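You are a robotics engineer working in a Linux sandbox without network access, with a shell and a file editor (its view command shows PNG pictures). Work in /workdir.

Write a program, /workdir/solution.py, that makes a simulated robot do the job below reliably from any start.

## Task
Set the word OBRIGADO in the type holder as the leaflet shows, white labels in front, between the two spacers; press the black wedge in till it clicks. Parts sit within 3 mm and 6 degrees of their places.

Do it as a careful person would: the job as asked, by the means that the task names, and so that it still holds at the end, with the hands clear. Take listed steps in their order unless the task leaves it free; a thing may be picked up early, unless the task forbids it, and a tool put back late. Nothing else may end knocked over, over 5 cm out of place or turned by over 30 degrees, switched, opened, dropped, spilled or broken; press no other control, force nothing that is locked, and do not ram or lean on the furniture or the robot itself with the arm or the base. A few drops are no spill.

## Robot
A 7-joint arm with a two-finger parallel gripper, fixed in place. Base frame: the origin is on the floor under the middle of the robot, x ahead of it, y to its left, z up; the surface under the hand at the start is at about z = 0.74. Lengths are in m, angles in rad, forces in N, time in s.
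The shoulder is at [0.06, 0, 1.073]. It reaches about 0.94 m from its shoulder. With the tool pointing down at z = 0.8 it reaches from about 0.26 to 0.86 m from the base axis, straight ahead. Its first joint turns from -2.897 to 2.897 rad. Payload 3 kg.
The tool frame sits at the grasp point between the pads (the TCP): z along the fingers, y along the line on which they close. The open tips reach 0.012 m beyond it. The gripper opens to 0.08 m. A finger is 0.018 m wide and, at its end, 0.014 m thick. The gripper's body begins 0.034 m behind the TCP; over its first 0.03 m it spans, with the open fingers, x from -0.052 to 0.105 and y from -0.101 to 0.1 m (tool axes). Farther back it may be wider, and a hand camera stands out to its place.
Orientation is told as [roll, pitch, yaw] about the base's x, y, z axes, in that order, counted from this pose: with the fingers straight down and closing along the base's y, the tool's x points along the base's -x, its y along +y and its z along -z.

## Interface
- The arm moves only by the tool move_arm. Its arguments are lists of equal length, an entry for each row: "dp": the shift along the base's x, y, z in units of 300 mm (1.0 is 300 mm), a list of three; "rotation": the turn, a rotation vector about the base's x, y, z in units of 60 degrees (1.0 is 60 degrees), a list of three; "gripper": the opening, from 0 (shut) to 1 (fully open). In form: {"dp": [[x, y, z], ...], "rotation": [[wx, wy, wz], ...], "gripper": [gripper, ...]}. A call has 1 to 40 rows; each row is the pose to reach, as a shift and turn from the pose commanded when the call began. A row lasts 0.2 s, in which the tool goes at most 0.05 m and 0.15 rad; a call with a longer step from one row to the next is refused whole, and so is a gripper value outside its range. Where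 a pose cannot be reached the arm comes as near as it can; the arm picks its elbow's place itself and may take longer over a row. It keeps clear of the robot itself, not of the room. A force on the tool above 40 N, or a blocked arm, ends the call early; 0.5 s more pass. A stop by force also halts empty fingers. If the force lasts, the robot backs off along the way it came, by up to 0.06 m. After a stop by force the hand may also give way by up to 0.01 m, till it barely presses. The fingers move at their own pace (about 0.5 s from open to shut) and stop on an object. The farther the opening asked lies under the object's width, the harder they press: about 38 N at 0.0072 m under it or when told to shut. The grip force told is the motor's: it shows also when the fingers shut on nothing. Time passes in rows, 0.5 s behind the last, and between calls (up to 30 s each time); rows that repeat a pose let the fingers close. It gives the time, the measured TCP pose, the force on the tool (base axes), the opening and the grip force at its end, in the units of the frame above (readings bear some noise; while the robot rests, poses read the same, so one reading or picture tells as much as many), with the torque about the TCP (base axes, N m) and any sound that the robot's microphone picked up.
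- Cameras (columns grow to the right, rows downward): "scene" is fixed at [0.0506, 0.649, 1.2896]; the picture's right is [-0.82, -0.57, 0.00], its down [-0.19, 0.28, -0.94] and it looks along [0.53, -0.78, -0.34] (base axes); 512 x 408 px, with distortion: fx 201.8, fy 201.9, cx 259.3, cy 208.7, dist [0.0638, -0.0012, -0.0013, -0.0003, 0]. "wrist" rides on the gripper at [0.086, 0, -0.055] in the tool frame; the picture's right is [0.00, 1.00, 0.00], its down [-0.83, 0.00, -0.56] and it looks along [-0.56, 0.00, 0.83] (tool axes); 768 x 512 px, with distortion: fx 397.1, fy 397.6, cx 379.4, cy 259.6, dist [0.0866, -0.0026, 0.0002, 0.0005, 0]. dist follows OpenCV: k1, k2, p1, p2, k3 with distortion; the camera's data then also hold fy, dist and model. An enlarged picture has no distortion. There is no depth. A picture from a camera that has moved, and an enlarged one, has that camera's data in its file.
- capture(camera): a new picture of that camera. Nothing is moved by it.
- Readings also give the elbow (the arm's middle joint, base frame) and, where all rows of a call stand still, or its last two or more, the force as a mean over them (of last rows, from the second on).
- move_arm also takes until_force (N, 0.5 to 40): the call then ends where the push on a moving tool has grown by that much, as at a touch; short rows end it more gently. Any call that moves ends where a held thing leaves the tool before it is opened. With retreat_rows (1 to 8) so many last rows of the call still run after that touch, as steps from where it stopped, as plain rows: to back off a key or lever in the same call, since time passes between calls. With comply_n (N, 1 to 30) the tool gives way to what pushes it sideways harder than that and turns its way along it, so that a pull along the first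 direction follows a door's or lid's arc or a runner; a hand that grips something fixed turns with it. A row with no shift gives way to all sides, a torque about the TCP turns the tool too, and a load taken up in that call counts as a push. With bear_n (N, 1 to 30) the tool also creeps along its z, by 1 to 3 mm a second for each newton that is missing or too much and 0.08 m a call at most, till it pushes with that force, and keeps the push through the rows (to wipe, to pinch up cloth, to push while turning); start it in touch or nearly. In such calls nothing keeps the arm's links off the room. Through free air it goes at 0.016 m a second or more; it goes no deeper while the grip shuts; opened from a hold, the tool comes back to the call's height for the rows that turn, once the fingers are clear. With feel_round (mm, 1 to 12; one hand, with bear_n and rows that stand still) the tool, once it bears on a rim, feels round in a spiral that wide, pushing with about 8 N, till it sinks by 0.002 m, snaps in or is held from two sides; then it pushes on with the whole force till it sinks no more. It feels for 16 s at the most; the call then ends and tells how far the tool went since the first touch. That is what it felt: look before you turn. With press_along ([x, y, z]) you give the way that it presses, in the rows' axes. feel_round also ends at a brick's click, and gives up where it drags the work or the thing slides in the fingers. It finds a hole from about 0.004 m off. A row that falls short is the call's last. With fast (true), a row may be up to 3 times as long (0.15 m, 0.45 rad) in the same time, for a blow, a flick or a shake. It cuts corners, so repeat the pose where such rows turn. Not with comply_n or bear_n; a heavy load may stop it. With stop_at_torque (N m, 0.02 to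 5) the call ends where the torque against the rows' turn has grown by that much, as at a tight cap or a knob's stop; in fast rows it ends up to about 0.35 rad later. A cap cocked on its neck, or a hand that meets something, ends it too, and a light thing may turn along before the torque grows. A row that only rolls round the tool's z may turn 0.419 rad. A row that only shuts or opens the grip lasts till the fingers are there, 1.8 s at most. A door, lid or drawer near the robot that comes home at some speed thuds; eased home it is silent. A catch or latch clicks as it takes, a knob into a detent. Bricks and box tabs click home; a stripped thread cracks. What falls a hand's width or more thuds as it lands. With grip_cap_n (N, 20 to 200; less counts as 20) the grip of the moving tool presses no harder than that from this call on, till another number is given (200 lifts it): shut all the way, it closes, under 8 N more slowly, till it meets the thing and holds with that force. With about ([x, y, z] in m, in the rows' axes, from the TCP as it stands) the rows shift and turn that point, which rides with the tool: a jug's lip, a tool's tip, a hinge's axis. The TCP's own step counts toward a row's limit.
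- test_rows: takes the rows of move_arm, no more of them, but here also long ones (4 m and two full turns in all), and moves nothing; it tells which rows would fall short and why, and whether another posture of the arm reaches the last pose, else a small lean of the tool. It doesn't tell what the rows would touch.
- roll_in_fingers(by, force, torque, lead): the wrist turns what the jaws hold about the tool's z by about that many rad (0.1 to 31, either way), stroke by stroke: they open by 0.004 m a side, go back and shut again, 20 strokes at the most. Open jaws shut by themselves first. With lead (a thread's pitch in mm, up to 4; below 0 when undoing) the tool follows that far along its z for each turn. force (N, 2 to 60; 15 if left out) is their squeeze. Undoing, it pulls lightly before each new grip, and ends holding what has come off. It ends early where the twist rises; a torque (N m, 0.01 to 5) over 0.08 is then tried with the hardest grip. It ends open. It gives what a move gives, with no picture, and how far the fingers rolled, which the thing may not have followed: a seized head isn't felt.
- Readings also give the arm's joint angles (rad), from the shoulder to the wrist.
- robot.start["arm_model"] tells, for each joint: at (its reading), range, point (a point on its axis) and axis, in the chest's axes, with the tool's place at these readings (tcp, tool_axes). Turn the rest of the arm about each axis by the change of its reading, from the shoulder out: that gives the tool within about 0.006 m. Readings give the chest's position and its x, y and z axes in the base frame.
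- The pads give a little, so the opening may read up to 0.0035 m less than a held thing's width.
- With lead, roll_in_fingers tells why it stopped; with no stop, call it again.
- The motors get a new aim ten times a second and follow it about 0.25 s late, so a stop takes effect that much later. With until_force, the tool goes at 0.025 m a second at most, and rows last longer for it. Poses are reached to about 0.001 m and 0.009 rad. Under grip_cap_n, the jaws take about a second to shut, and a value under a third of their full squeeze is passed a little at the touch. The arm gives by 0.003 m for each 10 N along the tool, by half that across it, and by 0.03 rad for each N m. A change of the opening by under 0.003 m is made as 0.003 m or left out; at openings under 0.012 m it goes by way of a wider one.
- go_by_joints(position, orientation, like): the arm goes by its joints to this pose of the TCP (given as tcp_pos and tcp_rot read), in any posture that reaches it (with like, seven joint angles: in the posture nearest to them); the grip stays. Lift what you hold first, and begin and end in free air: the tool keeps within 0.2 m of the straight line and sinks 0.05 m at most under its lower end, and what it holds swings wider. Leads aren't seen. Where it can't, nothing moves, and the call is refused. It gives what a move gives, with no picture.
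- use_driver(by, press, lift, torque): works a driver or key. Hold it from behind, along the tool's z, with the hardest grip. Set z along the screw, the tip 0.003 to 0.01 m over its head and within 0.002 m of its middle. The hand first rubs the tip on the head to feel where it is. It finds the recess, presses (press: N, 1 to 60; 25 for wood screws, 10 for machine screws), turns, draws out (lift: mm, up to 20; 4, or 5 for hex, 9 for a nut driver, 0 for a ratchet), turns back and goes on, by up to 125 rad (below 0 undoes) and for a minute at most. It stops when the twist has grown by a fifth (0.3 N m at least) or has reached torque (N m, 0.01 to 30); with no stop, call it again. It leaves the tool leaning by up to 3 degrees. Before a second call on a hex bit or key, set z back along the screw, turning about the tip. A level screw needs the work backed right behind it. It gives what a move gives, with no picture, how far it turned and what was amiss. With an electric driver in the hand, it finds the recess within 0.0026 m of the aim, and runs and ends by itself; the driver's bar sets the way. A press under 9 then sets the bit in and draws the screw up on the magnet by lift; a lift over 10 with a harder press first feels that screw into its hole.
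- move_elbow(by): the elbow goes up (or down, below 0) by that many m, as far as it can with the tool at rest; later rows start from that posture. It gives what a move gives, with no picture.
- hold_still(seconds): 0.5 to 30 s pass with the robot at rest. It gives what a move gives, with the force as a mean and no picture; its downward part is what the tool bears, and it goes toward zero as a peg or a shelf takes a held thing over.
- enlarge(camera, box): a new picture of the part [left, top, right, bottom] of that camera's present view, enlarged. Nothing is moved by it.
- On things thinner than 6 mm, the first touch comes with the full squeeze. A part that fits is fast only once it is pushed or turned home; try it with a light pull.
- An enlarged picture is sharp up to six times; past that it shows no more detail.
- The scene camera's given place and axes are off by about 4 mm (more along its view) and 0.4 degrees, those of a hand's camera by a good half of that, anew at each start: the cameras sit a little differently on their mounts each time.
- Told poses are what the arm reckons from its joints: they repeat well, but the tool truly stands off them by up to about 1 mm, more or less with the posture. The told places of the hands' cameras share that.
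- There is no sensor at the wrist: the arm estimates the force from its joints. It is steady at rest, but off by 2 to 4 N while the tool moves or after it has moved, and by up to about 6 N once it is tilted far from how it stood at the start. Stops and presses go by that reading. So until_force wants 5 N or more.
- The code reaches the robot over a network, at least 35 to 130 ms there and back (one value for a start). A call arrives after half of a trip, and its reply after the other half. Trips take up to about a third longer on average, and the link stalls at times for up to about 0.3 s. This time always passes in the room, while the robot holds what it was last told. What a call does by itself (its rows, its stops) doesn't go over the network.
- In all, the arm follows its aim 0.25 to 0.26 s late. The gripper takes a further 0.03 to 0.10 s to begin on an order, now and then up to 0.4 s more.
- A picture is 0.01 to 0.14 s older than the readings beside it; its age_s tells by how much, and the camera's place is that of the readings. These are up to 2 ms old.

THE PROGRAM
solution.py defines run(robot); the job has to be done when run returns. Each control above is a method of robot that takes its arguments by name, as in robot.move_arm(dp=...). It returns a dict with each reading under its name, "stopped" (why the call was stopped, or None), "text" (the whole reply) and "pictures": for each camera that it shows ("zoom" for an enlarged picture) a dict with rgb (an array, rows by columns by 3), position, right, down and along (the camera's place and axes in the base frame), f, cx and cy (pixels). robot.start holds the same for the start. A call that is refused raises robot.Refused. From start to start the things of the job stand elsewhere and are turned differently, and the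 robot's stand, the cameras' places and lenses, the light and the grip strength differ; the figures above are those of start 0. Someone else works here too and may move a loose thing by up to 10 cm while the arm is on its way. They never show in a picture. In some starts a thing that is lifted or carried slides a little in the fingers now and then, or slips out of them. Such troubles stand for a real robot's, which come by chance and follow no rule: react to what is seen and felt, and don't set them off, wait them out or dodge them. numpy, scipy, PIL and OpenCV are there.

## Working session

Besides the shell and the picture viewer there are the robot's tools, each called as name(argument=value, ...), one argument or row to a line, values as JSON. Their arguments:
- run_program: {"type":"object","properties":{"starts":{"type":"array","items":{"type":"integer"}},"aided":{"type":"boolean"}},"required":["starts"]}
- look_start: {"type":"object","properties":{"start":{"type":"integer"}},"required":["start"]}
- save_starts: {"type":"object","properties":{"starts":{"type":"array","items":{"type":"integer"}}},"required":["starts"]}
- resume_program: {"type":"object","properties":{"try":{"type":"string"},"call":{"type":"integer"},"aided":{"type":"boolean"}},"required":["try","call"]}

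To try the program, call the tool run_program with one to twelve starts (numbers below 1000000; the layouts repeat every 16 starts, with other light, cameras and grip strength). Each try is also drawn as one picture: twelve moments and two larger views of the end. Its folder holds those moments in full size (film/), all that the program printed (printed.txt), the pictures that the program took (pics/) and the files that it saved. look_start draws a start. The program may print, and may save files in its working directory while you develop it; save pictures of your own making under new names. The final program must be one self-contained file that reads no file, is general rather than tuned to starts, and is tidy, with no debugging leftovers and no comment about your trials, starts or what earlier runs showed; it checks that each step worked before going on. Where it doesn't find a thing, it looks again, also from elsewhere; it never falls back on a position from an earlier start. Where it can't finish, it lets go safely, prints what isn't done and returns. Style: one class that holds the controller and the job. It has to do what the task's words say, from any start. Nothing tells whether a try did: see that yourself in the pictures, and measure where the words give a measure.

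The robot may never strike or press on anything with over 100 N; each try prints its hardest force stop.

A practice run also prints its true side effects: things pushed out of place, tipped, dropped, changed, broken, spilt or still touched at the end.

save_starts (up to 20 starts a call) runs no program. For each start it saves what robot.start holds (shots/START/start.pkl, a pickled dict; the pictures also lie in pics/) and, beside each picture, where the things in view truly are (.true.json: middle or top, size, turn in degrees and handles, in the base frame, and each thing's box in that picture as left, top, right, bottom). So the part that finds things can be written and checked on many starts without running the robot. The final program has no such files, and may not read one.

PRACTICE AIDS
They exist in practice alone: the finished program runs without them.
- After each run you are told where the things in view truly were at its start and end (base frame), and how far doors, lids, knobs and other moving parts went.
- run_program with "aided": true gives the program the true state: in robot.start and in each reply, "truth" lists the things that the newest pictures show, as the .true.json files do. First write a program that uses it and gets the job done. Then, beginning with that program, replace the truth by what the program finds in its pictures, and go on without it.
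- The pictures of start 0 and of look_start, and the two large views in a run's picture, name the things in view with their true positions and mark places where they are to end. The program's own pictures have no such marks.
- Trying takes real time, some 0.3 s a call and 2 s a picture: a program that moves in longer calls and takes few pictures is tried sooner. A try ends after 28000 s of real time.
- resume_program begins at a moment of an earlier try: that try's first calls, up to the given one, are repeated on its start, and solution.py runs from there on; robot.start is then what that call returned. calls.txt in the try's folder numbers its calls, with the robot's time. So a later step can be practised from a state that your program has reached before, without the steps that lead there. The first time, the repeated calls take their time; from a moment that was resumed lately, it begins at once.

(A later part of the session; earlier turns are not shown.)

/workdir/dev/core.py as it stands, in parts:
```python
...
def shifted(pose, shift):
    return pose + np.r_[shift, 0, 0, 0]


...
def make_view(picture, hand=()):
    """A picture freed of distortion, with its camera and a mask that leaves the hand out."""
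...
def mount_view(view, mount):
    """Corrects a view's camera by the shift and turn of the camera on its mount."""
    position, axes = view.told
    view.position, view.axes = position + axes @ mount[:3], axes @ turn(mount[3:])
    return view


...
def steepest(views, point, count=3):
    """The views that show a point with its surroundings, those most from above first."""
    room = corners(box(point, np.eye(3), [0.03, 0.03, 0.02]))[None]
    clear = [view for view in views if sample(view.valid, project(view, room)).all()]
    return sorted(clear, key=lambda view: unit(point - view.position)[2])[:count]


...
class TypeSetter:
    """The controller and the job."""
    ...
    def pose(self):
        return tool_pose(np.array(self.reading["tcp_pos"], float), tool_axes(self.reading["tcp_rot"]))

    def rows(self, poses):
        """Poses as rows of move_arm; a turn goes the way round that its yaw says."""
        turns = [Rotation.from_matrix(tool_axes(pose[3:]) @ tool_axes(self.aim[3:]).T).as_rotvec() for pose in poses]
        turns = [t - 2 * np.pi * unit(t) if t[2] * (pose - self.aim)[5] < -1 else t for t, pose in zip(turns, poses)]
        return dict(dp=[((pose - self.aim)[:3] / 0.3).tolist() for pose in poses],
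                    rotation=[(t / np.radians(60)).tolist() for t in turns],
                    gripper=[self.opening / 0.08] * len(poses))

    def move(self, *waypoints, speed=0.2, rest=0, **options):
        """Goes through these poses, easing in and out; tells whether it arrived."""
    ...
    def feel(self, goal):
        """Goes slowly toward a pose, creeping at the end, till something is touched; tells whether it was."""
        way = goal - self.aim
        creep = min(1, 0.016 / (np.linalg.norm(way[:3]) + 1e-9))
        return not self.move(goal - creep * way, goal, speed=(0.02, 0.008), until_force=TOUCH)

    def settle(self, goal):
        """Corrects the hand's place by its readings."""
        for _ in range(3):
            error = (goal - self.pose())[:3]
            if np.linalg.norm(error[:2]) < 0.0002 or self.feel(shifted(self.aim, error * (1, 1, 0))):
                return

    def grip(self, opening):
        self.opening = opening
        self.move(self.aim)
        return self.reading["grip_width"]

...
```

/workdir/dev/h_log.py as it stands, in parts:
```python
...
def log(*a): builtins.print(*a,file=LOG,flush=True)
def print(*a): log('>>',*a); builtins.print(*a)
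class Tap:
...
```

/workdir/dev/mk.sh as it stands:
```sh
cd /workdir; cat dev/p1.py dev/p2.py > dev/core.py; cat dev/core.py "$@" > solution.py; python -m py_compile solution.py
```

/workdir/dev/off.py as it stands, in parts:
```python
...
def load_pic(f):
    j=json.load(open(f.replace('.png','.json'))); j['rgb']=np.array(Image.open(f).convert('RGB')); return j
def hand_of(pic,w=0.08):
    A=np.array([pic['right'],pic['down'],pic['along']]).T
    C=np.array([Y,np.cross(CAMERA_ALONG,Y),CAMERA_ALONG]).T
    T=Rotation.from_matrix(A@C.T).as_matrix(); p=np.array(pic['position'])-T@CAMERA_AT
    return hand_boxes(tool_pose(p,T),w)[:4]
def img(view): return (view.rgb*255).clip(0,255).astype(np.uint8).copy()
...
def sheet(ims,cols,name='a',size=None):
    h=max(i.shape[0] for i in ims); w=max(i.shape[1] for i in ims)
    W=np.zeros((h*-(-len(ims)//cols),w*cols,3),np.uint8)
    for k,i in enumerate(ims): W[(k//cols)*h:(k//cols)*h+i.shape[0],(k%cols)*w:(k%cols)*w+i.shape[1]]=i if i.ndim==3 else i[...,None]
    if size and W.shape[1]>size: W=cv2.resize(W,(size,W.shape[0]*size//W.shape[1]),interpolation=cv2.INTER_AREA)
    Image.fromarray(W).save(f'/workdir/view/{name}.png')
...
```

```bash
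cd /workdir; cat > dev/lg.sh <<'E'
# shows the unusual lines of a run's log with context
for r in "$@"; do echo "== $r"; grep -n -B${B:-1} -A${A:-0} -E '^>>|!|\?|doubt|None \||survey|measure_holder' runs/$r/log.txt | grep -v '^--' | cut -c1-${W:-210}; done
E
sh dev/lg.sh 020_start0 020_start2
```

```text
== 020_start0
1:#18 measure_holder True [ 0.0033 -0.0008  0.004  -0.0009 -0.0015 -0.0009] [0.5936 0.1498 0.7713] -89.99
2-#31 note_leaflet 0.2460
3:#31 survey O:0.97 L:0.96 P:0.94 U:0.93 I:0.93 O:0.93 A:0.92 B:0.91 R:0.89 G:0.87 D:0.87 E:0.85 rack:0.24[0.718 0.343] rack:0.14[ 0.737 -0.029] spacer:0.28[0.626 0.341] spacer:0.19[0.537 0.316] wedge:0.15[0.73
63-#245 pick w 0.017 of 0.0178
64:   ! #247 stopped in row 13: the held thing left the tool; the command [] None [0.5002, 0.1177, 0.8205] [0.0, -0.003, 0.3] [-0.1, -0.1, -0.9] 0.0
65:>> Part 9: it slipped out of the fingers.
66-#260 note_leaflet 0.2462
67:#260 survey U:0.93 P:0.92 L:0.92 O:0.91 E:0.90 B:0.89 rack:0.26[0.719 0.343] rack:0.14[ 0.737 -0.029] rack:0.09[0.569 0.192] spacer:0.22[0.537 0.316] wedge:0.16[0.731 0.15 ] (4.6s)
68:#264 inspect (B) None | letter b type d [ 13.6   3.3 -17.2] yaw -90.0 tilt 0
69:>> Part 9: a part is not where it was left.
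70-#276 note_leaflet 0.2460
71:#276 survey U:0.96 P:0.94 L:0.94 O:0.93 E:0.92 rack:0.25[0.719 0.343] rack:0.15[ 0.737 -0.029] spacer:0.20[0.538 0.316] wedge:0.15[0.566 0.037] (5.3s)
90-#355 check_row s:0.19[0.1 1.8] min A:0.14[0.2 1.3]
91:#364 inspect (wedge) None | type spacer d [-27.3 -51.2   5.8] yaw -90.0 tilt 0 (2.6s)
92-#376 note_leaflet 0.2460
93:#376 survey L:0.96 U:0.94 P:0.93 E:0.93 rack:0.26[0.718 0.343] rack:0.14[ 0.736 -0.029] wedge:0.15[0.73 0.15] (4.0s)
171-     #481  [0.5931, 0.0722, 0.8093] [-0.005, 0.007, 1.574] [-3.6, 0.9, 15.0] 0.0
172:   ! #482  [] snap [0.5928, 0.0725, 0.8087] [-0.003, 0.005, 1.574] [-5.8, 0.6, 17.5] 0.0
174-#485 check_row s:0.18[0.1 1.5] O:0.22[0.1 1. ] B:0.17[-0.2  1.7] R:0.17[-0.3  1.5] I:0.17[0.1 1.4] G:0.24[-0.   1.3] A:0.14[0.1 1.2] D:0.22[0. 1.] O:0.23[-0.   1.8] s:0.22[0.  1.7] w:0.14[0.  0.9]
175:>> The word is set and the wedge is in.
== 020_start2
1:#19 measure_holder True [-0.0017 -0.0016  0.003   0.0004  0.0023  0.0068] [0.6419 0.099  0.7712] -90.12
2-#32 note_leaflet 0.2420
3:#32 survey G:0.95 L:0.95 U:0.94 P:0.94 O:0.93 A:0.93 R:0.92 O:0.92 E:0.92 B:0.91 I:0.90 D:0.89 rack:0.17[0.763 0.274] rack:0.15[ 0.786 -0.059] spacer:0.26[0.55  0.155] spacer:0.23[0.533 0.241] wedge:0.20[0.58
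13-#73 still_there True q 0.42 [0.2 0.4 0. ]
14:>> Part 2: the hand met something on its way down.
15-#88 note_leaflet 0.2423
16:#88 survey E:0.95 U:0.95 L:0.95 O:0.94 G:0.94 D:0.94 B:0.93 O:0.93 P:0.93 R:0.91 I:0.90 A:0.90 rack:0.17[0.763 0.274] rack:0.15[ 0.786 -0.059] spacer:0.23[0.532 0.241] wedge:0.19[0.581 0.1  ] (5.7s)
25-#114 pick w 0.0196 of 0.0200
26:   ! #115 stopped in row 5: the held thing left the tool; the commande [] None [0.5024, 0.0966, 0.819] [0.0, 0.0, 1.759] [-0.1, 0.0, -0.2] 0.0
27:>> Part 2: it slipped out of the fingers.
28-#128 note_leaflet 0.2421
29:#128 survey O:0.95 U:0.95 D:0.94 I:0.94 E:0.94 P:0.93 R:0.93 L:0.93 A:0.92 G:0.91 B:0.89 rack:0.17[0.763 0.275] rack:0.17[ 0.786 -0.059] O:0.31[0.471 0.096] spacer:0.22[0.532 0.242] wedge:0.19[ 0.613 -0.015]
87-#332 pick w 0.0174 of 0.0178
88:   ! #335 stopped in row 10: the held thing left the tool; the command [] None [0.4995, 0.1076, 0.7782] [-0.005, -0.609, 1.758] [-1.4, 0.8, -0.7] 0.0
89:>> Part 9: it slipped out of the fingers.
90-#349 note_leaflet 0.2420
91:#349 survey P:0.95 U:0.93 L:0.93 E:0.91 O:0.84 rack:0.19[0.762 0.274] rack:0.17[ 0.786 -0.059] spacer:0.21[0.533 0.242] wedge:0.20[0.581 0.1  ] (5.3s)
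92:#353 inspect (O) None | letter o type d [ 12.    3.  -17.3] yaw -90.0 tilt 0
93:>> Part 9: a part is not where it was left.
94-#365 note_leaflet 0.2421
95:#365 survey P:0.95 U:0.94 L:0.94 E:0.93 O:0.83 rack:0.19[0.762 0.274] rack:0.17[ 0.786 -0.059] spacer:0.23[0.532 0.241] wedge:0.19[ 0.614 -0.015] (5.7s)
96:#369 inspect (O) None | letter o type d [ 12.    3.  -17.3] yaw -90.0 tilt 0
97:>> Part 9: a part is not where it was left.
98-#381 note_leaflet 0.2424
99:#381 survey L:0.95 U:0.95 E:0.93 P:0.92 rack:0.19[0.762 0.274] rack:0.17[ 0.786 -0.059] O:0.30[0.506 0.085] spacer:0.23[0.532 0.242] wedge:0.20[ 0.614 -0.015] (7.3s)
123-#463 check_row s:0.17[-0.2  0.4] min s:0.17[-0.2  0.4]
124:#472 inspect (wedge) None | type spacer d [-28.7 -52.6   4.7] yaw 90.0 tilt 0 (2.8s)
125-#484 note_leaflet 0.2423
126:#484 survey L:0.94 P:0.94 U:0.94 E:0.94 O:0.86 rack:0.19[0.762 0.275] rack:0.16[ 0.786 -0.059] wedge:0.19[0.581 0.1  ] (4.5s)
131-#501 put_down wedge [0.5018 0.0999 0.7477] yaw 101 up [ 1.  0. -0.] q 0.00
132:#505 inspect (O) None | letter o type d [ 12.    3.  -17.3] yaw -90.0 tilt 0
133:>> Part 11: a part is not where it was left.
134-#517 note_leaflet 0.2423
135:#517 survey U:0.95 L:0.95 P:0.94 E:0.94 O:0.86 rack:0.19[0.762 0.274] rack:0.17[ 0.786 -0.059] wedge:0.24[0.501 0.099] (4.3s)
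136:#521 inspect (O) None | letter o type d [ 12.    3.  -17.3] yaw -90.0 tilt 0
137:>> Part 11: a part is not where it was left.
138-#533 note_leaflet 0.2422
139:#533 survey U:0.95 L:0.93 E:0.93 P:0.92 O:0.84 rack:0.19[0.762 0.274] rack:0.16[ 0.786 -0.059] wedge:0.25[0.501 0.099] (4.0s)
140:#537 inspect (O) None | letter o type d [ 12.1   3.5 -17.3] yaw -90.0 tilt 0
141:>> Part 11: a part is not where it was left.
142-#549 note_leaflet 0.2421
143:#549 survey U:0.96 P:0.95 L:0.94 E:0.92 B:0.85 rack:0.19[0.762 0.274] rack:0.16[ 0.786 -0.059] wedge:0.25[0.501 0.099] (4.4s)
144:#553 inspect (B) None | letter b type d [ 12.    2.  -17.3] yaw -90.0 tilt 0
145:>> Part 11: a part is not where it was left.
146-#565 note_leaflet 0.2422
147:#565 survey L:0.95 U:0.94 P:0.93 E:0.91 rack:0.19[0.762 0.274] rack:0.17[ 0.786 -0.059] wedge:0.24[0.501 0.099] (4.8s)
184-     #618  [0.6422, 0.0204, 0.809] [-0.002, 0.0, 1.573] [-2.9, 1.5, 16.7] 0.0
185:   ! #619  [] snap [0.6421, 0.0205, 0.8082] [0.0, 0.0, 1.573] [-4.7, 4.0, 18.1] 0.0
187-#622 check_row s:0.17[-0.3  0.9] O:0.20[-0.3  1.4] B:0.20[-0.5  1.6] R:0.18[-0.5  0.7] I:0.17[-0.2  0.4] G:0.21[-0.2  0.4] A:0.20[-0.1 -0.2] D:0.24[-0.2  0.2] O:0.22[-0.2 -0. ] s:0.23[-0.1  0.5] w:0.12[-0.2
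188:>> The word is set and the wedge is in.
```

```bash
cd /workdir && grep -A200 'inspect wedge' runs/020_start13/log.txt | cut -c1-150 | tail -85
```

```text
     #359  [0.171, -0.542, 0.8059] [-0.002, 0.005, 0.0] [0.7, -1.2, -0.1] 0.0193
     #360  [0.1699, -0.5414, 0.8054] [-0.004, 0.005, 0.0] [1.3, -0.4, -0.9] 0.0193
     #361 touch [0.1698, -0.5415, 0.8031] [-0.004, 0.005, 0.0] [0.7, -0.4, 1.4] 0.0193
     #362  [0.1699, -0.5413, 0.8058] [-0.002, 0.005, 0.0] [1.0, -0.5, -1.1] 0.0193
     #363  [0.1702, -0.5414, 0.8056] [-0.007, -0.002, 0.0] [1.6, -1.1, -1.5] 0.0193
     #364  [0.1701, -0.5429, 0.8064] [-0.007, -0.002, 0.0] [0.5, -0.1, -1.6] 0.0193
     #365  [0.1707, -0.5421, 0.8059] [-0.007, -0.002, 0.0] [1.0, -0.2, -1.2] 0.0193
     #366  [0.1694, -0.5425, 0.8057] [-0.007, -0.002, 0.0] [1.2, -1.2, -0.6] 0.0193
     #367 touch [0.1696, -0.5425, 0.8026] [-0.007, -0.002, 0.0] [0.7, -0.4, 0.5] 0.0195
     #368  [0.1697, -0.5425, 0.8056] [-0.007, -0.002, 0.0] [1.0, -0.5, -1.5] 0.0193
     #369  [0.17, -0.5441, 0.8055] [-0.005, -0.002, 0.0] [0.1, 0.2, -1.4] 0.0193
     #370  [0.1702, -0.5437, 0.8059] [-0.007, -0.002, 0.0] [0.5, 0.0, -1.3] 0.0193
     #371  [0.1702, -0.5437, 0.8059] [-0.007, -0.002, 0.0] [0.5, -0.2, -1.3] 0.0193
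     #372  [0.1702, -0.5437, 0.8059] [-0.007, -0.002, 0.0] [0.5, 0.0, -1.3] 0.0193
     #373 touch [0.1707, -0.5439, 0.8029] [-0.007, -0.002, 0.0] [0.5, 0.8, 1.6] 0.0193
     #374  [0.1702, -0.5439, 0.8059] [-0.007, -0.002, 0.0] [0.7, 1.4, -1.0] 0.0193
     #375  [0.1699, -0.541, 0.8056] [0.005, 0.0, 0.0] [0.7, -0.4, -1.6] 0.0193
     #376  [0.1704, -0.5403, 0.8052] [0.005, 0.0, 0.0] [1.0, -0.6, -1.4] 0.0193
     #377  [0.1698, -0.5411, 0.8061] [0.005, 0.0, 0.0] [0.4, -0.6, -0.6] 0.0193
     #378  [0.1706, -0.5404, 0.8063] [0.005, 0.0, 0.0] [-0.1, -1.0, -1.1] 0.0193
     #379 touch [0.1706, -0.5406, 0.8029] [0.005, 0.0, 0.0] [1.2, -0.4, 0.8] 0.0193
     #380  [0.1706, -0.5405, 0.8055] [0.005, 0.002, 0.0] [1.0, -0.5, -1.0] 0.0193
     #381  [0.1703, -0.5427, 0.8053] [-0.007, -0.002, 0.0] [0.5, -0.1, 0.2] 0.0193
     #382  [0.1702, -0.5427, 0.8053] [-0.007, -0.002, 0.0] [0.6, 0.0, 0.0] 0.0193
     #383  [0.1704, -0.5437, 0.8056] [-0.007, -0.002, 0.0] [0.7, 0.2, 0.4] 0.0193
     #384  [0.1703, -0.5438, 0.8056] [-0.007, -0.002, 0.0] [0.7, 0.3, 0.4] 0.0193
     #385 touch [0.1697, -0.5436, 0.803] [-0.007, -0.002, 0.0] [0.2, -1.1, 1.1] 0.0193
     #386  [0.1698, -0.5436, 0.8056] [-0.007, -0.002, 0.0] [0.2, -1.1, -0.8] 0.0193
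     #387  [0.1701, -0.5413, 0.8055] [-0.007, -0.002, 0.002] [0.5, -1.1, -1.2] 0.0193
     #388  [0.1701, -0.5413, 0.8054] [-0.007, -0.002, 0.0] [0.5, -1.2, -1.2] 0.0193
     #389  [0.1701, -0.5413, 0.8054] [-0.007, -0.002, 0.0] [0.6, -1.2, -1.3] 0.0193
     #390  [0.171, -0.5419, 0.8061] [-0.007, -0.002, 0.002] [0.6, -0.5, -1.2] 0.0193
     #391 touch [0.171, -0.5423, 0.8027] [-0.007, -0.002, 0.002] [0.4, 0.9, 0.3] 0.0193
     #392  [0.1703, -0.5415, 0.8054] [-0.007, -0.002, 0.0] [1.4, 0.5, -2.1] 0.0193
     #393  [0.1701, -0.5437, 0.8053] [-0.007, -0.002, 0.0] [0.5, -0.5, -1.1] 0.0193
     #394  [0.1703, -0.5451, 0.8058] [-0.007, -0.002, 0.0] [1.2, -0.3, -0.3] 0.0193
     #395  [0.1704, -0.5451, 0.8058] [-0.007, -0.002, 0.0] [1.2, -0.4, -0.3] 0.0193
     #396  [0.1695, -0.5446, 0.806] [-0.007, -0.002, 0.0] [1.0, -0.6, -0.6] 0.0193
     #397 touch [0.1697, -0.5446, 0.8028] [-0.007, -0.002, 0.0] [0.5, 0.9, 0.5] 0.0193
     #398  [0.1696, -0.5445, 0.8056] [-0.007, -0.002, 0.0] [0.0, -0.4, -1.8] 0.0193
     #399  [0.1703, -0.5397, 0.806] [0.005, 0.001, 0.0] [1.0, -0.1, 0.8] 0.0193
     #400  [0.1703, -0.5398, 0.806] [0.005, 0.001, 0.0] [1.0, -0.1, 0.8] 0.0193
     #401 touch [0.1706, -0.5401, 0.8026] [0.005, 0.001, 0.0] [1.2, 0.0, 1.1] 0.0193
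     #402  [0.1705, -0.54, 0.8053] [0.005, 0.001, 0.0] [1.1, 0.1, -1.2] 0.0193
>> Part 11: it would not go into the slot.
#408 put_down wedge [ 0.2513 -0.403   0.7558] yaw -148 up [-0. -0.  1.] q 0.00
   ! #421  ['rm can: row 6 (row 6: the arm is stretched; short by 0.01 m and 0.0 rad)'] None [0.4232, -0.6476, 0.9573] [-0.002, 0.297, -1.573] [0.7, -
#422 note_leaflet 0.2387
#422 survey P:0.95 L:0.94 U:0.92 E:0.92 rack:0.36[ 0.384 -0.659] rack:0.14[ 0.14  -0.667] wedge:0.25[ 0.252 -0.405] (4.2s)
#426 inspect wedge [ 0.2513 -0.4041  0.7559] yaw 31 up [-0.  0.  1.] q 0.21 | type wedge d [ 1.3 -0.1 -0.1] yaw -148.0 tilt 0
#427 plan [ 0.249 -0.405  0.771  0.     0.     0.547] open 0.034 goal None
#429 still_there True q 0.19 [-0.1  0.2  0. ]
#432 pick w 0.0193 of 0.0200
     #433  [0.2495, -0.4051, 0.8275] [0.002, 0.002, 0.548] [1.9, 0.0, 0.1] 0.0193
     #434  [0.1707, -0.5424, 0.8281] [-0.002, 0.002, 0.002] [1.7, 0.2, -1.5] 0.0193
     #435  [0.1706, -0.5423, 0.8279] [-0.002, 0.002, 0.002] [1.4, 0.7, -1.6] 0.0193
     #436  [0.171, -0.543, 0.8055] [-0.002, 0.002, 0.002] [0.9, -0.4, -0.3] 0.0193
     #437  [0.1699, -0.5425, 0.8052] [-0.002, 0.002, 0.002] [2.3, -0.6, 0.2] 0.0193
     #438  [0.1708, -0.5427, 0.8047] [-0.002, 0.004, 0.002] [1.6, -0.8, 0.4] 0.0193
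     #439  [0.1708, -0.5428, 0.8049] [-0.002, 0.002, 0.002] [1.6, -0.9, 0.5] 0.0193
     #440 touch [0.1709, -0.5434, 0.7961] [-0.002, 0.002, 0.002] [-0.2, -0.1, 1.0] 0.0193
#440 enter_slot slot_y -0.8 dz [0.7 0.7 1.5]
     #441  [0.1708, -0.5435, 0.7961] [-0.002, 0.002, 0.002] [-0.4, 0.3, 3.4] 0.0193
     #442  [0.1708, -0.5435, 0.796] [-0.002, 0.002, 0.002] [-0.4, 1.2, 5.9] 0.0193
     #443  [0.1708, -0.5435, 0.796] [-0.002, 0.002, 0.002] [-0.5, 2.1, 8.3] 0.0193
     #444  [0.1708, -0.5435, 0.7959] [-0.002, 0.002, 0.002] [-0.8, 3.0, 10.7] 0.0193
     #445  [0.1708, -0.5435, 0.7959] [-0.002, 0.002, 0.002] [-1.0, 3.6, 12.9] 0.0193
     #446  [0.1708, -0.5435, 0.7959] [-0.002, 0.002, 0.002] [-1.0, 4.5, 15.1] 0.0193
     #447  [0.1708, -0.5434, 0.796] [-0.002, 0.002, 0.002] [0.2, 0.1, 0.7] 0.0304
     #448  [0.1703, -0.5426, 0.828] [-0.002, 0.002, 0.002] [1.4, -0.1, -0.9] 0.0304
     #449  [0.1705, -0.5426, 0.8275] [-0.002, 0.002, 0.002] [0.8, -0.1, -0.4] 0.0
     #450  [0.1726, -0.5416, 0.8262] [-0.002, 0.002, 0.002] [0.2, -0.6, -0.6] 0.0
     #451 touch [0.1732, -0.5419, 0.8096] [0.0, 0.004, 0.004] [1.0, 0.1, 1.6] 0.0
     #452  [0.1733, -0.542, 0.8095] [-0.002, 0.002, 0.002] [1.4, -0.4, 3.9] 0.0
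     #453  [0.1733, -0.542, 0.8094] [-0.002, 0.002, 0.002] [1.2, 0.5, 7.0] 0.0
     #454  [0.1733, -0.5421, 0.8094] [-0.002, 0.002, 0.002] [1.1, 1.4, 9.6] 0.0
     #455  [0.1733, -0.5421, 0.8094] [0.0, 0.002, 0.002] [1.0, 2.4, 11.8] 0.0
     #456  [0.1733, -0.5422, 0.8093] [0.0, 0.002, 0.002] [0.8, 3.4, 14.3] 0.0
     #457  [0.1732, -0.5421, 0.8093] [-0.002, 0.0, 0.002] [2.3, 2.6, 16.0] 0.0
     #458  [0.1732, -0.5422, 0.8092] [0.0, 0.002, 0.002] [0.8, 4.4, 18.3] 0.0
   ! #459  [] snap [0.1727, -0.5419, 0.8083] [-0.002, 0.0, 0.002] [1.1, 5.4, 18.7] 0.0
     #460  [0.1732, -0.5418, 0.8285] [0.0, 0.002, 0.002] [1.1, 0.6, -1.0] 0.0
#462 check_row s:0.15[-0.1  0.7] O:0.20[-0.2  0.6] B:0.16[-0.3  0.8] R:0.17[-0.5  0.4] I:0.17[-0.   0.7] G:0.20[-0.2  0.4] A:0.14[-0.2 -0.1] D:0.21[-0
>> The word is set and the wedge is in.
cpu 22
```

```bash
cd /workdir && sed -n 10,24p runs/020_start2/log.txt | cut -c1-170; for r in 020_start0 020_start2 020_start13 019_start3; do f=runs/$r/log.txt; [ -f $f ] || f=runs/$r/printed.txt; grep -E 'pick|enter_slot' $f | awk '/pick/{p=substr($1,2)} /enter_slot/{printf "%d:%s %s%s%s  ", substr($1,2)-p,$4,$6,$7,$8}'; echo; done; grep -E '^     #' runs/020_start0/log.txt | head -42 | grep -E 'touch'; grep -E '^     #' runs/020_start2/log.txt | head -30 | grep touch
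```

```text
#66 check_row s:0.41[0.3 0.7] min s:0.41[0.3 0.7]
#70 inspect O [ 0.8234 -0.1006  0.7598] yaw -79 up [ 0. -0.  1.] q 0.31 | letter o type d [-1.6 -0.6 -0.2] yaw -79.0 tilt 0
#71 plan [ 0.823 -0.101  0.771  0.     0.     0.185] open 0.032 goal [0.502 0.099 0.762 0.    0.    0.195]
#73 still_there True q 0.42 [0.2 0.4 0. ]
>> Part 2: the hand met something on its way down.
#88 note_leaflet 0.2423
#88 survey E:0.95 U:0.95 L:0.95 O:0.94 G:0.94 D:0.94 B:0.93 O:0.93 P:0.93 R:0.91 I:0.90 A:0.90 rack:0.17[0.763 0.274] rack:0.15[ 0.786 -0.059] spacer:0.23[0.532 0.241] we
#92 inspect O [ 0.8235 -0.1005  0.7597] yaw -79 up [-0. -0.  1.] q 0.31 | letter o type d [-1.5 -0.5 -0.3] yaw -79.0 tilt 0
#93 plan [ 0.823 -0.1    0.774  0.     0.     0.195] open 0.032 goal [0.502 0.099 0.765 0.    0.    0.195]
#95 still_there True q 0.42 [0.4 0.1 0. ]
#98 pick w 0.0172 of 0.0178
#104 put_down O [0.5024 0.0982 0.7518] yaw -79 up [-0.   -0.01  1.  ] q 0.00
#108 inspect O [0.5023 0.0987 0.7517] yaw -79 up [0. 0. 1.] q 0.29 | letter o type d [-1.7 -0.3 -0.3] yaw -79.0 tilt 0
#109 plan [0.503 0.097 0.763 0.    0.    1.761] open 0.034 goal None
#111 still_there True q 0.28 [0.3 0.1 0. ]
21:-0.8 [3.40.60.3]  7:-0.8 [2.90.20.3]  7:-0.8 [2.80.20.6]  8:-0.8 [2.70.80.5]  8:-0.8 [2.70.0.9]  7:-0.8 [2.70.1  5:-0.8 [3.20.60.4]  5:-0.8 [3.0.20.6]  20:-1.6 [1.90.10.8]  8:-1.6 [2.30.60.4]  44:-0.8 [1.3-0.1  
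17:-0.8 [3.40.40.2]  8:-0.8 [2.31.11.  8:-0.8 [3.71.31.5]  14:0.0 [3.30.20.5]  8:0.0 [3.70.10.8]  8:0.0 [3.0.40.5]  8:0.0 [2.90.50.4]  5:0.0 [3.10.60.7]  6:0.0 [2.60.40.6]  8:0.0 [3.10.30.1]  8:0.0 [0.90.71.9]  
8:0.0 [3.40.10.7]  6:0.0 [2.70.40.7]  8:0.0 [2.6-0.2  8:0.0 [3.0.60.4]  5:0.0 [3.0.20.8]  6:0.0 [2.3-0.2  8:0.0 [2.70.10.9]  18:-0.8 [2.80.80.7]  5:-0.8 [3.40.20.8]  8:-0.8 [3.30.60.5]  8:-0.8 [0.70.71.5]  
8:0.0 [3.0.50.8]  8:0.0 [2.8-0.2  8:0.0 [3.20.0.2]  8:0.0 [2.8-0.1  8:0.0 [3.40.60.4]  8:0.0 [2.70.30.3]  8:0.0 [2.40.1  8:0.0 [3.50.1  8:0.0 [3.50.30.3]  8:0.0 [3.40.10.7]  21:0.0 [1.40.1.4]  
     #426 touch [0.592, 0.0689, 0.8029] [0.0, 0.005, 1.573] [0.7, -0.2, 0.7] 0.0196
     #432 touch [0.5924, 0.0693, 0.803] [0.002, 0.001, 1.566] [0.1, 0.6, -0.2] 0.0196
     #438 touch [0.5912, 0.0695, 0.8029] [0.002, 0.001, 1.566] [-0.1, -0.1, -0.4] 0.0196
     #444 touch [0.592, 0.0695, 0.8031] [-0.003, 0.009, 1.575] [-1.2, 0.7, 0.9] 0.0196
     #450 touch [0.5942, 0.0696, 0.803] [0.002, 0.001, 1.565] [-0.7, 0.0, -0.3] 0.0196
     #456 touch [0.5911, 0.0693, 0.8028] [0.002, 0.001, 1.565] [0.0, -0.7, -0.1] 0.0196
     #599 touch [0.6423, 0.0182, 0.7963] [0.002, 0.0, 1.573] [0.0, 2.3, 0.5] 0.0196
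     #610 touch [0.6419, 0.0203, 0.8094] [0.002, 0.002, 1.573] [-0.1, 1.9, 0.1] 0.0
```

```bash
cd /workdir && grep -n -E 'pick|plan|inspect' runs/020_start13/log.txt | sed -n '/inspect wedge/,$p' | head -9 | cut -c1-150; cat > /tmp/h.py <<'E'
def run(robot):
    t=TypeSetter(Tap(robot)); t.robot.verbose=True
    goal=np.array([0.8234,-0.1006,0.7713,0,0,0.185])
    t.grip(0.032)
    for k in range(4):
        r=t.feel(goal); log(r,t.reading['text'][:300] if r else '')
        if not r: break
    builtins.print(open('log.txt').read())
E
sh dev/mk.sh dev/h_log.py /tmp/h.py
```

```text
80:#302 inspect wedge [ 0.2648 -0.4461  0.748 ] yaw 26 up [ 1. -0.  0.] q 0.18 | type wedge d [ 0.8 -0.1 -0. ] yaw -154.0 tilt 90
81:#303 plan [ 0.265 -0.446  0.756  0.     0.    -2.688] open 0.034 goal [ 0.251 -0.403  0.755  0.     0.    -2.584]
83:#309 pick w 0.0193 of 0.0200
85:#319 inspect wedge [ 0.251  -0.4027  0.7483] yaw 32 up [ 1.  0. -0.] q 0.20 | type wedge d [1.  0.3 0.3] yaw -148.0 tilt 90
86:#320 plan [ 0.262 -0.396  0.757  0.     0.873  0.551] open 0.034 goal [ 0.262 -0.396  0.77   0.    -0.611  0.551]
88:#325 pick w 0.0193 of 0.0200
90:#335 inspect wedge [ 0.2684 -0.3925  0.7558] yaw -149 up [ 0. -0.  1.] q 0.22 | type wedge d [ 1.4  0.5 -0.2] yaw -148.0 tilt 0
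91:#336 plan [ 0.266 -0.394  0.771  0.     0.     0.545] open 0.034 goal None
93:#341 pick w 0.0195 of 0.0200
```

resume_program(
  try="020_start2",
  call=73,
  aided=true,
)

```text
start 2: the program ran to its end; ended at 113 s after 2 calls; force stops 0; side effects: none; picture: runs/021_start2/film.png
truly, at the start (base frame, m): type spacer middle [0.551, 0.156, 0.749], turned -75.0 degrees; letter o type middle [0.815, -0.052, 0.76], turned -79.0 degrees; letter b type middle [0.789, 0.284, 0.76], turned -73.0 degrees; letter r type middle [0.76, -0.063, 0.76], turned -79.0 degrees; letter i type middle [0.75, 0.22, 0.76], turned -73.0 degrees; letter g type middle [0.736, 0.267, 0.76], turned -73.0 degrees; letter a type middle [0.775, 0.331, 0.76], turned -73.0 degrees; letter d type middle [0.804, 0.237, 0.76], turned -73.0 degrees; letter o type middle [0.825, -0.1, 0.76], turned -79.0 degrees; type spacer middle [0.533, 0.243, 0.749], turned 68.0 degrees; type wedge middle [0.582, 0.101, 0.748], turned 59.0 degrees; letter e type middle [0.721, 0.314, 0.76], turned -73.0 degrees; light type rack middle [0.762, 0.275, 0.745], turned -73.0 degrees; clear lock plate middle [0.643, 0.515, 0.748], turned -90.0 degrees
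truly, at the end (base frame, m): type spacer middle [0.643, 0.18, 0.774], turned -90.0 degrees; letter o type middle [0.815, -0.052, 0.76], turned -79.0 degrees; letter b type middle [0.789, 0.284, 0.76], turned -73.0 degrees; letter r type middle [0.76, -0.063, 0.76], turned -79.0 degrees; letter i type middle [0.75, 0.22, 0.76], turned -73.0 degrees; letter g type middle [0.736, 0.267, 0.76], turned -73.0 degrees; letter a type middle [0.775, 0.331, 0.76], turned -73.0 degrees; letter d type middle [0.804, 0.237, 0.76], turned -73.0 degrees; letter o type middle [0.825, -0.1, 0.76], turned -79.0 degrees; type spacer middle [0.533, 0.243, 0.749], turned 68.0 degrees; type wedge middle [0.582, 0.101, 0.748], turned 59.0 degrees; letter u type middle [0.77, -0.111, 0.76], turned -79.0 degrees; dark type rack middle [0.788, -0.057, 0.745], turned -79.0 degrees; letter l type middle [0.806, -0.004, 0.76], turned -79.0 degrees; letter p type middle [0.751, -0.015, 0.76], turned -79.0 degrees; type leaflet middle [0.977, 0.109, 0.873], turned -88.0 degrees
     #1  [0.8241, -0.101, 0.8217] [-0.005, 0.002, 0.192] [-2.4, -0.2, -3.0] 0.0319
     #2  [0.8229, -0.1002, 0.7711] [0.004, -0.001, 0.184] [-0.4, -0.2, 0.1] 0.0319
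False
```

```bash
cd /workdir && cat > /tmp/h.py <<'E'
def run(robot):
    t=TypeSetter(Tap(robot)); t.opening=0
    t.move(shifted(t.aim,0.057*Z))
    t.move(np.array([0.168,-0.543,0.828,0,0,0]),rest=1)
    t.feel(np.array([0.168,-0.543,0.806,0,0,0]))
    t.feel(np.array([0.178,-0.543,0.806,0,0,0])); log('row touch',t.pose(),t.reading['text'][:400]); x0=t.pose()[0]
    for dx in (0.3,0.8,1.3,1.8,2.3,2.8,3.3):
      for y in (-0.543,):
        g=np.array([x0-dx/1000,y,0.806,0,0,0]); t.move(g,speed=0.02); t.settle(g); p=t.pose()
        t.feel(shifted(t.aim,-0.014*Z)); log(dx,((p[0]-x0)*1000).round(1),p[:5],'->',t.pose()[:3],t.reading['ft_force'],t.reading['ft_torque'])
        t.move(shifted(t.aim,(0.806-t.aim[2])*Z),speed=0.02)
    for y in (-0.5445,-0.544,-0.5435,-0.5425,-0.542,-0.5415):
        g=np.array([x0-0.0006,y,0.806,0,0,0]); t.move(g,speed=0.02); t.settle(g); p=t.pose()
        t.feel(shifted(t.aim,-0.014*Z)); log(y,((p[0]-x0)*1000).round(1),p[:5],'->',t.pose()[:3],t.reading['ft_force'],t.reading['ft_torque'])
        t.move(shifted(t.aim,(0.806-t.aim[2])*Z),speed=0.02)
    builtins.print(open('log.txt').read())
E
sh dev/mk.sh dev/h_log.py /tmp/h.py
```

```text
(no output)
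```

resume_program(
  try="020_start13",
  call=341,
  aided=true,
)

```text
start 13: the program ran to its end; ended at 633 s after 77 calls; force stops 0; side effects: type wedge is still touched; picture: runs/022_start13/film.png
truly, at the start (base frame, m): type spacer middle [0.492, -0.601, 0.749], turned -170.0 degrees; letter o type middle [0.148, -0.693, 0.76], turned -162.0 degrees; letter b type middle [0.384, -0.687, 0.76], turned -179.0 degrees; letter r type middle [0.131, -0.64, 0.76], turned -162.0 degrees; letter i type middle [0.333, -0.632, 0.76], turned -179.0 degrees; letter g type middle [0.382, -0.631, 0.76], turned -179.0 degrees; letter a type middle [0.433, -0.686, 0.76], turned -179.0 degrees; letter d type middle [0.335, -0.688, 0.76], turned -179.0 degrees; letter o type middle [0.101, -0.708, 0.76], turned -162.0 degrees; type spacer middle [0.408, -0.509, 0.749], turned 164.0 degrees; type wedge middle [0.264, -0.446, 0.748], turned -154.0 degrees
truly, at the end (base frame, m): letter o type middle [0.314, -0.543, 0.776], turned -180.0 degrees; letter b type middle [0.298, -0.543, 0.776], turned -180.0 degrees; letter r type middle [0.283, -0.543, 0.776], turned -180.0 degrees; letter i type middle [0.27, -0.543, 0.776], turned 180.0 degrees; letter g type middle [0.256, -0.543, 0.776], turned 180.0 degrees; letter a type middle [0.238, -0.543, 0.776], turned 180.0 degrees; letter d type middle [0.221, -0.543, 0.776], turned 180.0 degrees; type spacer middle [0.33, -0.543, 0.774], turned -180.0 degrees; type wedge middle [0.172, -0.542, 0.791], turned 180.0 degrees; letter p type middle [0.177, -0.624, 0.76], turned -162.0 degrees; dark type rack middle [0.139, -0.666, 0.745], turned -162.0 degrees; letter l type middle [0.195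, -0.678, 0.76], turned -162.0 degrees; letter u type middle [0.084, -0.655, 0.76], turned -162.0 degrees; light type rack middle [0.383, -0.659, 0.745], turned -179.0 degrees; letter e type middle [0.431, -0.63, 0.76], turned -179.0 degrees; type leaflet middle [0.246, -0.874, 0.873], turned 178.0 degrees
row touch [ 0.172  -0.5432  0.8056  0.004   0.003   0.002 ] time: 548.9
tcp_pos: [0.172, -0.5432, 0.8056]
tcp_rot: [0.004, 0.003, 0.002]
ft_force: [-1.1, -0.8, 0.1]
ft_torque: [-0.03, 0.03, 0.3]
grip_width: 0.0195
gripper_force: 44.0
joint angles: [-1.178, 0.483, -0.176, 2.187, 0.169, 0.487, -1.487]
elbow: [0.1299, -0.2079, 1.315]
joints allow a turn about the tool's z of: [4.189, -2.967]
chest position: [-0.0, -0.0001, 1.0729]
chest axes: [[1.0, 0.0, 0.0]
0.3 -0.2 [ 0.1718 -0.5432  0.8068 -0.002  -0.003 ] -> [ 0.1717 -0.543   0.7987] [-0.9, -0.2, -1.1] [-0.06, -0.1, 0.36]
0.8 -0.9 [ 0.1711 -0.5436  0.8056 -0.002  -0.003 ] -> [ 0.1713 -0.5438  0.803 ] [-0.3, 0.7, 1.2] [-0.2, -0.08, 0.34]
1.3 -1.4 [ 0.1706 -0.5432  0.8064  0.004   0.003 ] -> [ 0.1709 -0.5433  0.7964] [0.0, 0.1, 0.1] [-0.18, 0.01, 0.35]
1.8 -1.6 [ 0.1704 -0.5429  0.8057 -0.003   0.002 ] -> [ 0.1702 -0.5433  0.7964] [0.9, -0.1, 1.5] [-0.1, -0.11, 0.43]
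2.3 -1.6 [ 0.1704 -0.5424  0.8057 -0.003   0.002 ] -> [ 0.1699 -0.5426  0.7965] [1.3, -0.3, -0.6] [-0.12, -0.04, 0.41]
2.8 -3.1 [ 0.1689 -0.5429  0.8057  0.003  -0.002 ] -> [ 0.17   -0.5432  0.7964] [1.6, -1.1, 1.0] [0.03, 0.15, 0.41]
3.3 -3.1 [ 0.1689 -0.543   0.8055  0.      0.    ] -> [ 0.1698 -0.5429  0.7962] [3.4, -0.5, 0.1] [-0.18, -0.11, 0.32]
-0.5445 -0.5 [ 0.1715 -0.5446  0.8062  0.      0.    ] -> [ 0.1712 -0.5453  0.803 ] [0.0, 0.4, 0.4] [0.01, -0.17, 0.32]
-0.544 -0.3 [ 0.1717 -0.5435  0.8057  0.      0.    ] -> [ 0.1715 -0.5436  0.803 ] [0.1, -0.4, 1.4] [0.1, -0.2, 0.34]
-0.5435 -0.5 [ 0.1715 -0.5434  0.8056  0.      0.    ] -> [ 0.171  -0.5433  0.7976] [-1.4, 0.0, -0.6] [0.05, -0.04, 0.3]
-0.5425 -0.9 [ 0.1711 -0.5422  0.8062  0.      0.    ] -> [ 0.1707 -0.543   0.7977] [0.6, -1.1, -0.5] [0.06, 0.1, 0.32]
-0.542 -0.1 [ 0.1719 -0.5417  0.8067  0.      0.    ] -> [ 0.1718 -0.5421  0.8028] [-0.5, 0.6, 1.0] [-0.02, -0.21, 0.26]
-0.5415 -0.8 [ 0.1712 -0.5417  0.8058  0.      0.    ] -> [ 0.1715 -0.5422  0.8028] [1.7, 0.3, 1.9] [0.03, 0.11, 0.21]
```

```bash
cd /workdir && cat > /tmp/h.py <<'E'
def run(robot):
    t=TypeSetter(Tap(robot)); t.opening=0
    t.move(shifted(t.aim,0.057*Z))
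    t.move(np.array([0.1705,-0.543,0.828,0,0,0]),rest=1)
    t.feel(np.array([0.1705,-0.543,0.806,0,0,0]))
    for k,dy in enumerate((1,-1,1.5,-1.5,2.5,-2.5,0.8,-0.8)):
        g=np.array([0.1705,-0.543+dy/1000,0.806,0,0,0]); t.move(g,speed=0.02)
        t.feel(shifted(t.aim,-0.014*Z)); p=t.pose(); t0=t.reading['time']
        t.reading=t.robot.move_arm(**t.rows([t.aim]*2),bear_n=9,feel_round=3)
        log(dy,p[:3],'->',t.pose()[:5],t.reading['ft_force'],round(t.reading['time']-t0,1),t.reading['stopped'],t.reading.get('heard'))
        if k==0: log([l for l in t.reading['text'].split('\n') if not l.startswith(('chest','joint','elbow','tcp','ft_'))])
        t.aim=t.pose(); t.move(t.aim); log('    ',t.pose()[:3],t.reading['ft_force'])
        t.move(shifted(t.aim,(0.806-t.aim[2])*Z),speed=0.02); log('    ',t.pose()[:3])
    builtins.print(''.join(l for l in open('log.txt') if '!' not in l))
E
sh dev/mk.sh dev/h_log.py /tmp/h.py
```

```text
(no output)
```

resume_program(
  try="020_start13",
  call=341,
  aided=true,
)

```text
start 13: the program ran to its end; ended at 625 s after 43 calls; force stops 0; side effects: type wedge is still touched; picture: runs/023_start13/film.png
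truly, at the start (base frame, m): type spacer middle [0.492, -0.601, 0.749], turned -170.0 degrees; letter o type middle [0.148, -0.693, 0.76], turned -162.0 degrees; letter b type middle [0.384, -0.687, 0.76], turned -179.0 degrees; letter r type middle [0.131, -0.64, 0.76], turned -162.0 degrees; letter i type middle [0.333, -0.632, 0.76], turned -179.0 degrees; letter g type middle [0.382, -0.631, 0.76], turned -179.0 degrees; letter a type middle [0.433, -0.686, 0.76], turned -179.0 degrees; letter d type middle [0.335, -0.688, 0.76], turned -179.0 degrees; letter o type middle [0.101, -0.708, 0.76], turned -162.0 degrees; type spacer middle [0.408, -0.509, 0.749], turned 164.0 degrees; type wedge middle [0.264, -0.446, 0.748], turned -154.0 degrees
truly, at the end (base frame, m): letter o type middle [0.314, -0.543, 0.776], turned -180.0 degrees; letter b type middle [0.298, -0.543, 0.776], turned -180.0 degrees; letter r type middle [0.283, -0.543, 0.776], turned -180.0 degrees; letter i type middle [0.27, -0.543, 0.776], turned -180.0 degrees; letter g type middle [0.256, -0.543, 0.776], turned -180.0 degrees; letter a type middle [0.238, -0.543, 0.776], turned -180.0 degrees; letter d type middle [0.221, -0.543, 0.776], turned -180.0 degrees; type spacer middle [0.33, -0.543, 0.774], turned -180.0 degrees; type wedge middle [0.171, -0.543, 0.791], turned -180.0 degrees; letter p type middle [0.177, -0.624, 0.76], turned -162.0 degrees; dark type rack middle [0.139, -0.666, 0.745], turned -162.0 degrees; letter l type middle [0.195, -0.678, 0.76], turned -162.0 degrees; letter u type middle [0.084, -0.655, 0.76], turned -162.0 degrees; light type rack middle [0.383, -0.659, 0.745], turned -179.0 degrees; letter e type middle [0.431, -0.63, 0.76], turned -179.0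 degrees; type leaflet middle [0.246, -0.874, 0.873], turned 178.0 degrees
k and bears again, or is held from two sides; the commanded pose is now the measured one None
['time: 552.3', 'mean force: [-0.29, 1.54, 7.11]', 'grip_width: 0.0195', 'gripper_force: 43.7', 'the tool went since the first touch: [0.0002, -0.0005, -0.0066]', 'stopped in row 2: it sank and bears again, or is held from two sides; the commanded pose is now the measured one']
     [ 0.1709 -0.5429  0.7961] [0.3, 1.1, 0.7]
     [ 0.1708 -0.5432  0.8054]
-1 [ 0.1708 -0.5446  0.803 ] -> [ 0.1702 -0.5427  0.7962 -0.004   0.002 ] [1.7, 0.6, 1.6] 5.3 stopped in row 2: it sank and bears again, or is held from two sides; the commanded pose is now the measured one None
     [ 0.1701 -0.5428  0.7962] [1.7, 0.5, 0.5]
     [ 0.1698 -0.543   0.8053]
1.5 [ 0.1705 -0.5419  0.803 ] -> [ 0.1705 -0.5431  0.7962 -0.009  -0.004 ] [-0.6, -0.6, 1.9] 4.3 stopped in row 2: it sank and bears again, or is held from two sides; the commanded pose is now the measured one None
     [ 0.1706 -0.5432  0.7962] [-0.5, 0.2, 2.2]
     [ 0.1705 -0.5435  0.8058]
-1.5 [ 0.1707 -0.5448  0.8029] -> [ 0.17   -0.5425  0.7961 -0.009   0.003 ] [1.0, 0.2, 1.5] 5.2 stopped in row 2: it sank and bears again, or is held from two sides; the commanded pose is now the measured one None
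     [ 0.1701 -0.5427  0.7961] [1.0, 0.3, 1.3]
     [ 0.1697 -0.543   0.8061]
2.5 [ 0.1707 -0.5409  0.8027] -> [ 0.1712 -0.5435  0.7959  0.002   0.009 ] [-0.4, 0.0, 1.6] 7.1 stopped in row 2: it sank and bears again, or is held from two sides; the commanded pose is now the measured one None
     [ 0.1712 -0.5435  0.7959] [-0.5, -0.2, 1.2]
     [ 0.1711 -0.5435  0.8059]
-2.5 [ 0.1708 -0.5455  0.8027] -> [ 0.1707 -0.5429  0.7959 -0.003   0.002 ] [-0.6, 1.0, 1.8] 5.4 stopped in row 2: it sank and bears again, or is held from two sides; the commanded pose is now the measured one None
     [ 0.1707 -0.543   0.7959] [-0.4, 0.9, 1.0]
     [ 0.1706 -0.5428  0.8056]
0.8 [ 0.1709 -0.5426  0.7957] -> [ 0.1704 -0.5436  0.7959  0.01   -0.003 ] [0.3, 0.5, -0.7] 6.3 stopped in row 2: it sank and bears again, or is held from two sides; the commanded pose is now the measured one None
     [ 0.1706 -0.5436  0.7957] [0.3, 0.7, 0.0]
     [ 0.1704 -0.5439  0.8056]
-0.8 [ 0.1709 -0.5436  0.8025] -> [ 0.17   -0.5426  0.7956 -0.012  -0.002 ] [0.1, 0.9, 1.0] 4.8 stopped in row 2: it sank and bears again, or is held from two sides; the commanded pose is now the measured one None
     [ 0.17   -0.5426  0.7956] [0.3, 1.3, 1.3]
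     [ 0.17   -0.5429  0.8057]
```

```bash
cd /workdir && cat runs/020_start7/log.txt | cut -c1-200; cat > /tmp/a.py <<'E'
exec(open('/workdir/dev/off.py').read())
st=pickle.load(open('runs/020_start7/state.pkl','rb'))
fs=sorted(glob.glob('runs/020_start7/pics/*wrist.png'))[-6:]
V=[mount_view(make_view(load_pic(f),hand_of(load_pic(f))),st['mount']) for f in fs]
for t in st['things']: print(t.name,t.centre,round(t.match,2),len(steepest(V,t.centre,6)))
sheet([img(v)*(0.5+0.5*v.valid[...,None]) for v in V],3,'a',1500)
E
python /tmp/a.py
```

```text
#19 measure_holder True [ 0.0024  0.0012  0.0022  0.0005 -0.0009  0.0025] [0.6418 0.0989 0.7712] -90.07
#32 note_leaflet 0.2311
U [ 0.7706 -0.0412  0.7587] 0.96 2
I [0.755  0.2283 0.7587] 0.95 2
O [ 0.8261 -0.0358  0.7587] 0.95 1
G [0.746  0.2763 0.7587] 0.95 3
R [0.7657 0.0083 0.7587] 0.94 2
P [0.7607 0.0553 0.7587] 0.94 2
L [0.8162 0.0612 0.7587] 0.93 3
B [0.8015 0.2877 0.7587] 0.91 2
E [0.7371 0.3243 0.7587] 0.91 2
D [0.81   0.2387 0.7587] 0.91 2
A [0.7921 0.3352 0.7587] 0.9 2
O [0.8207 0.0117 0.7587] 0.89 0
```

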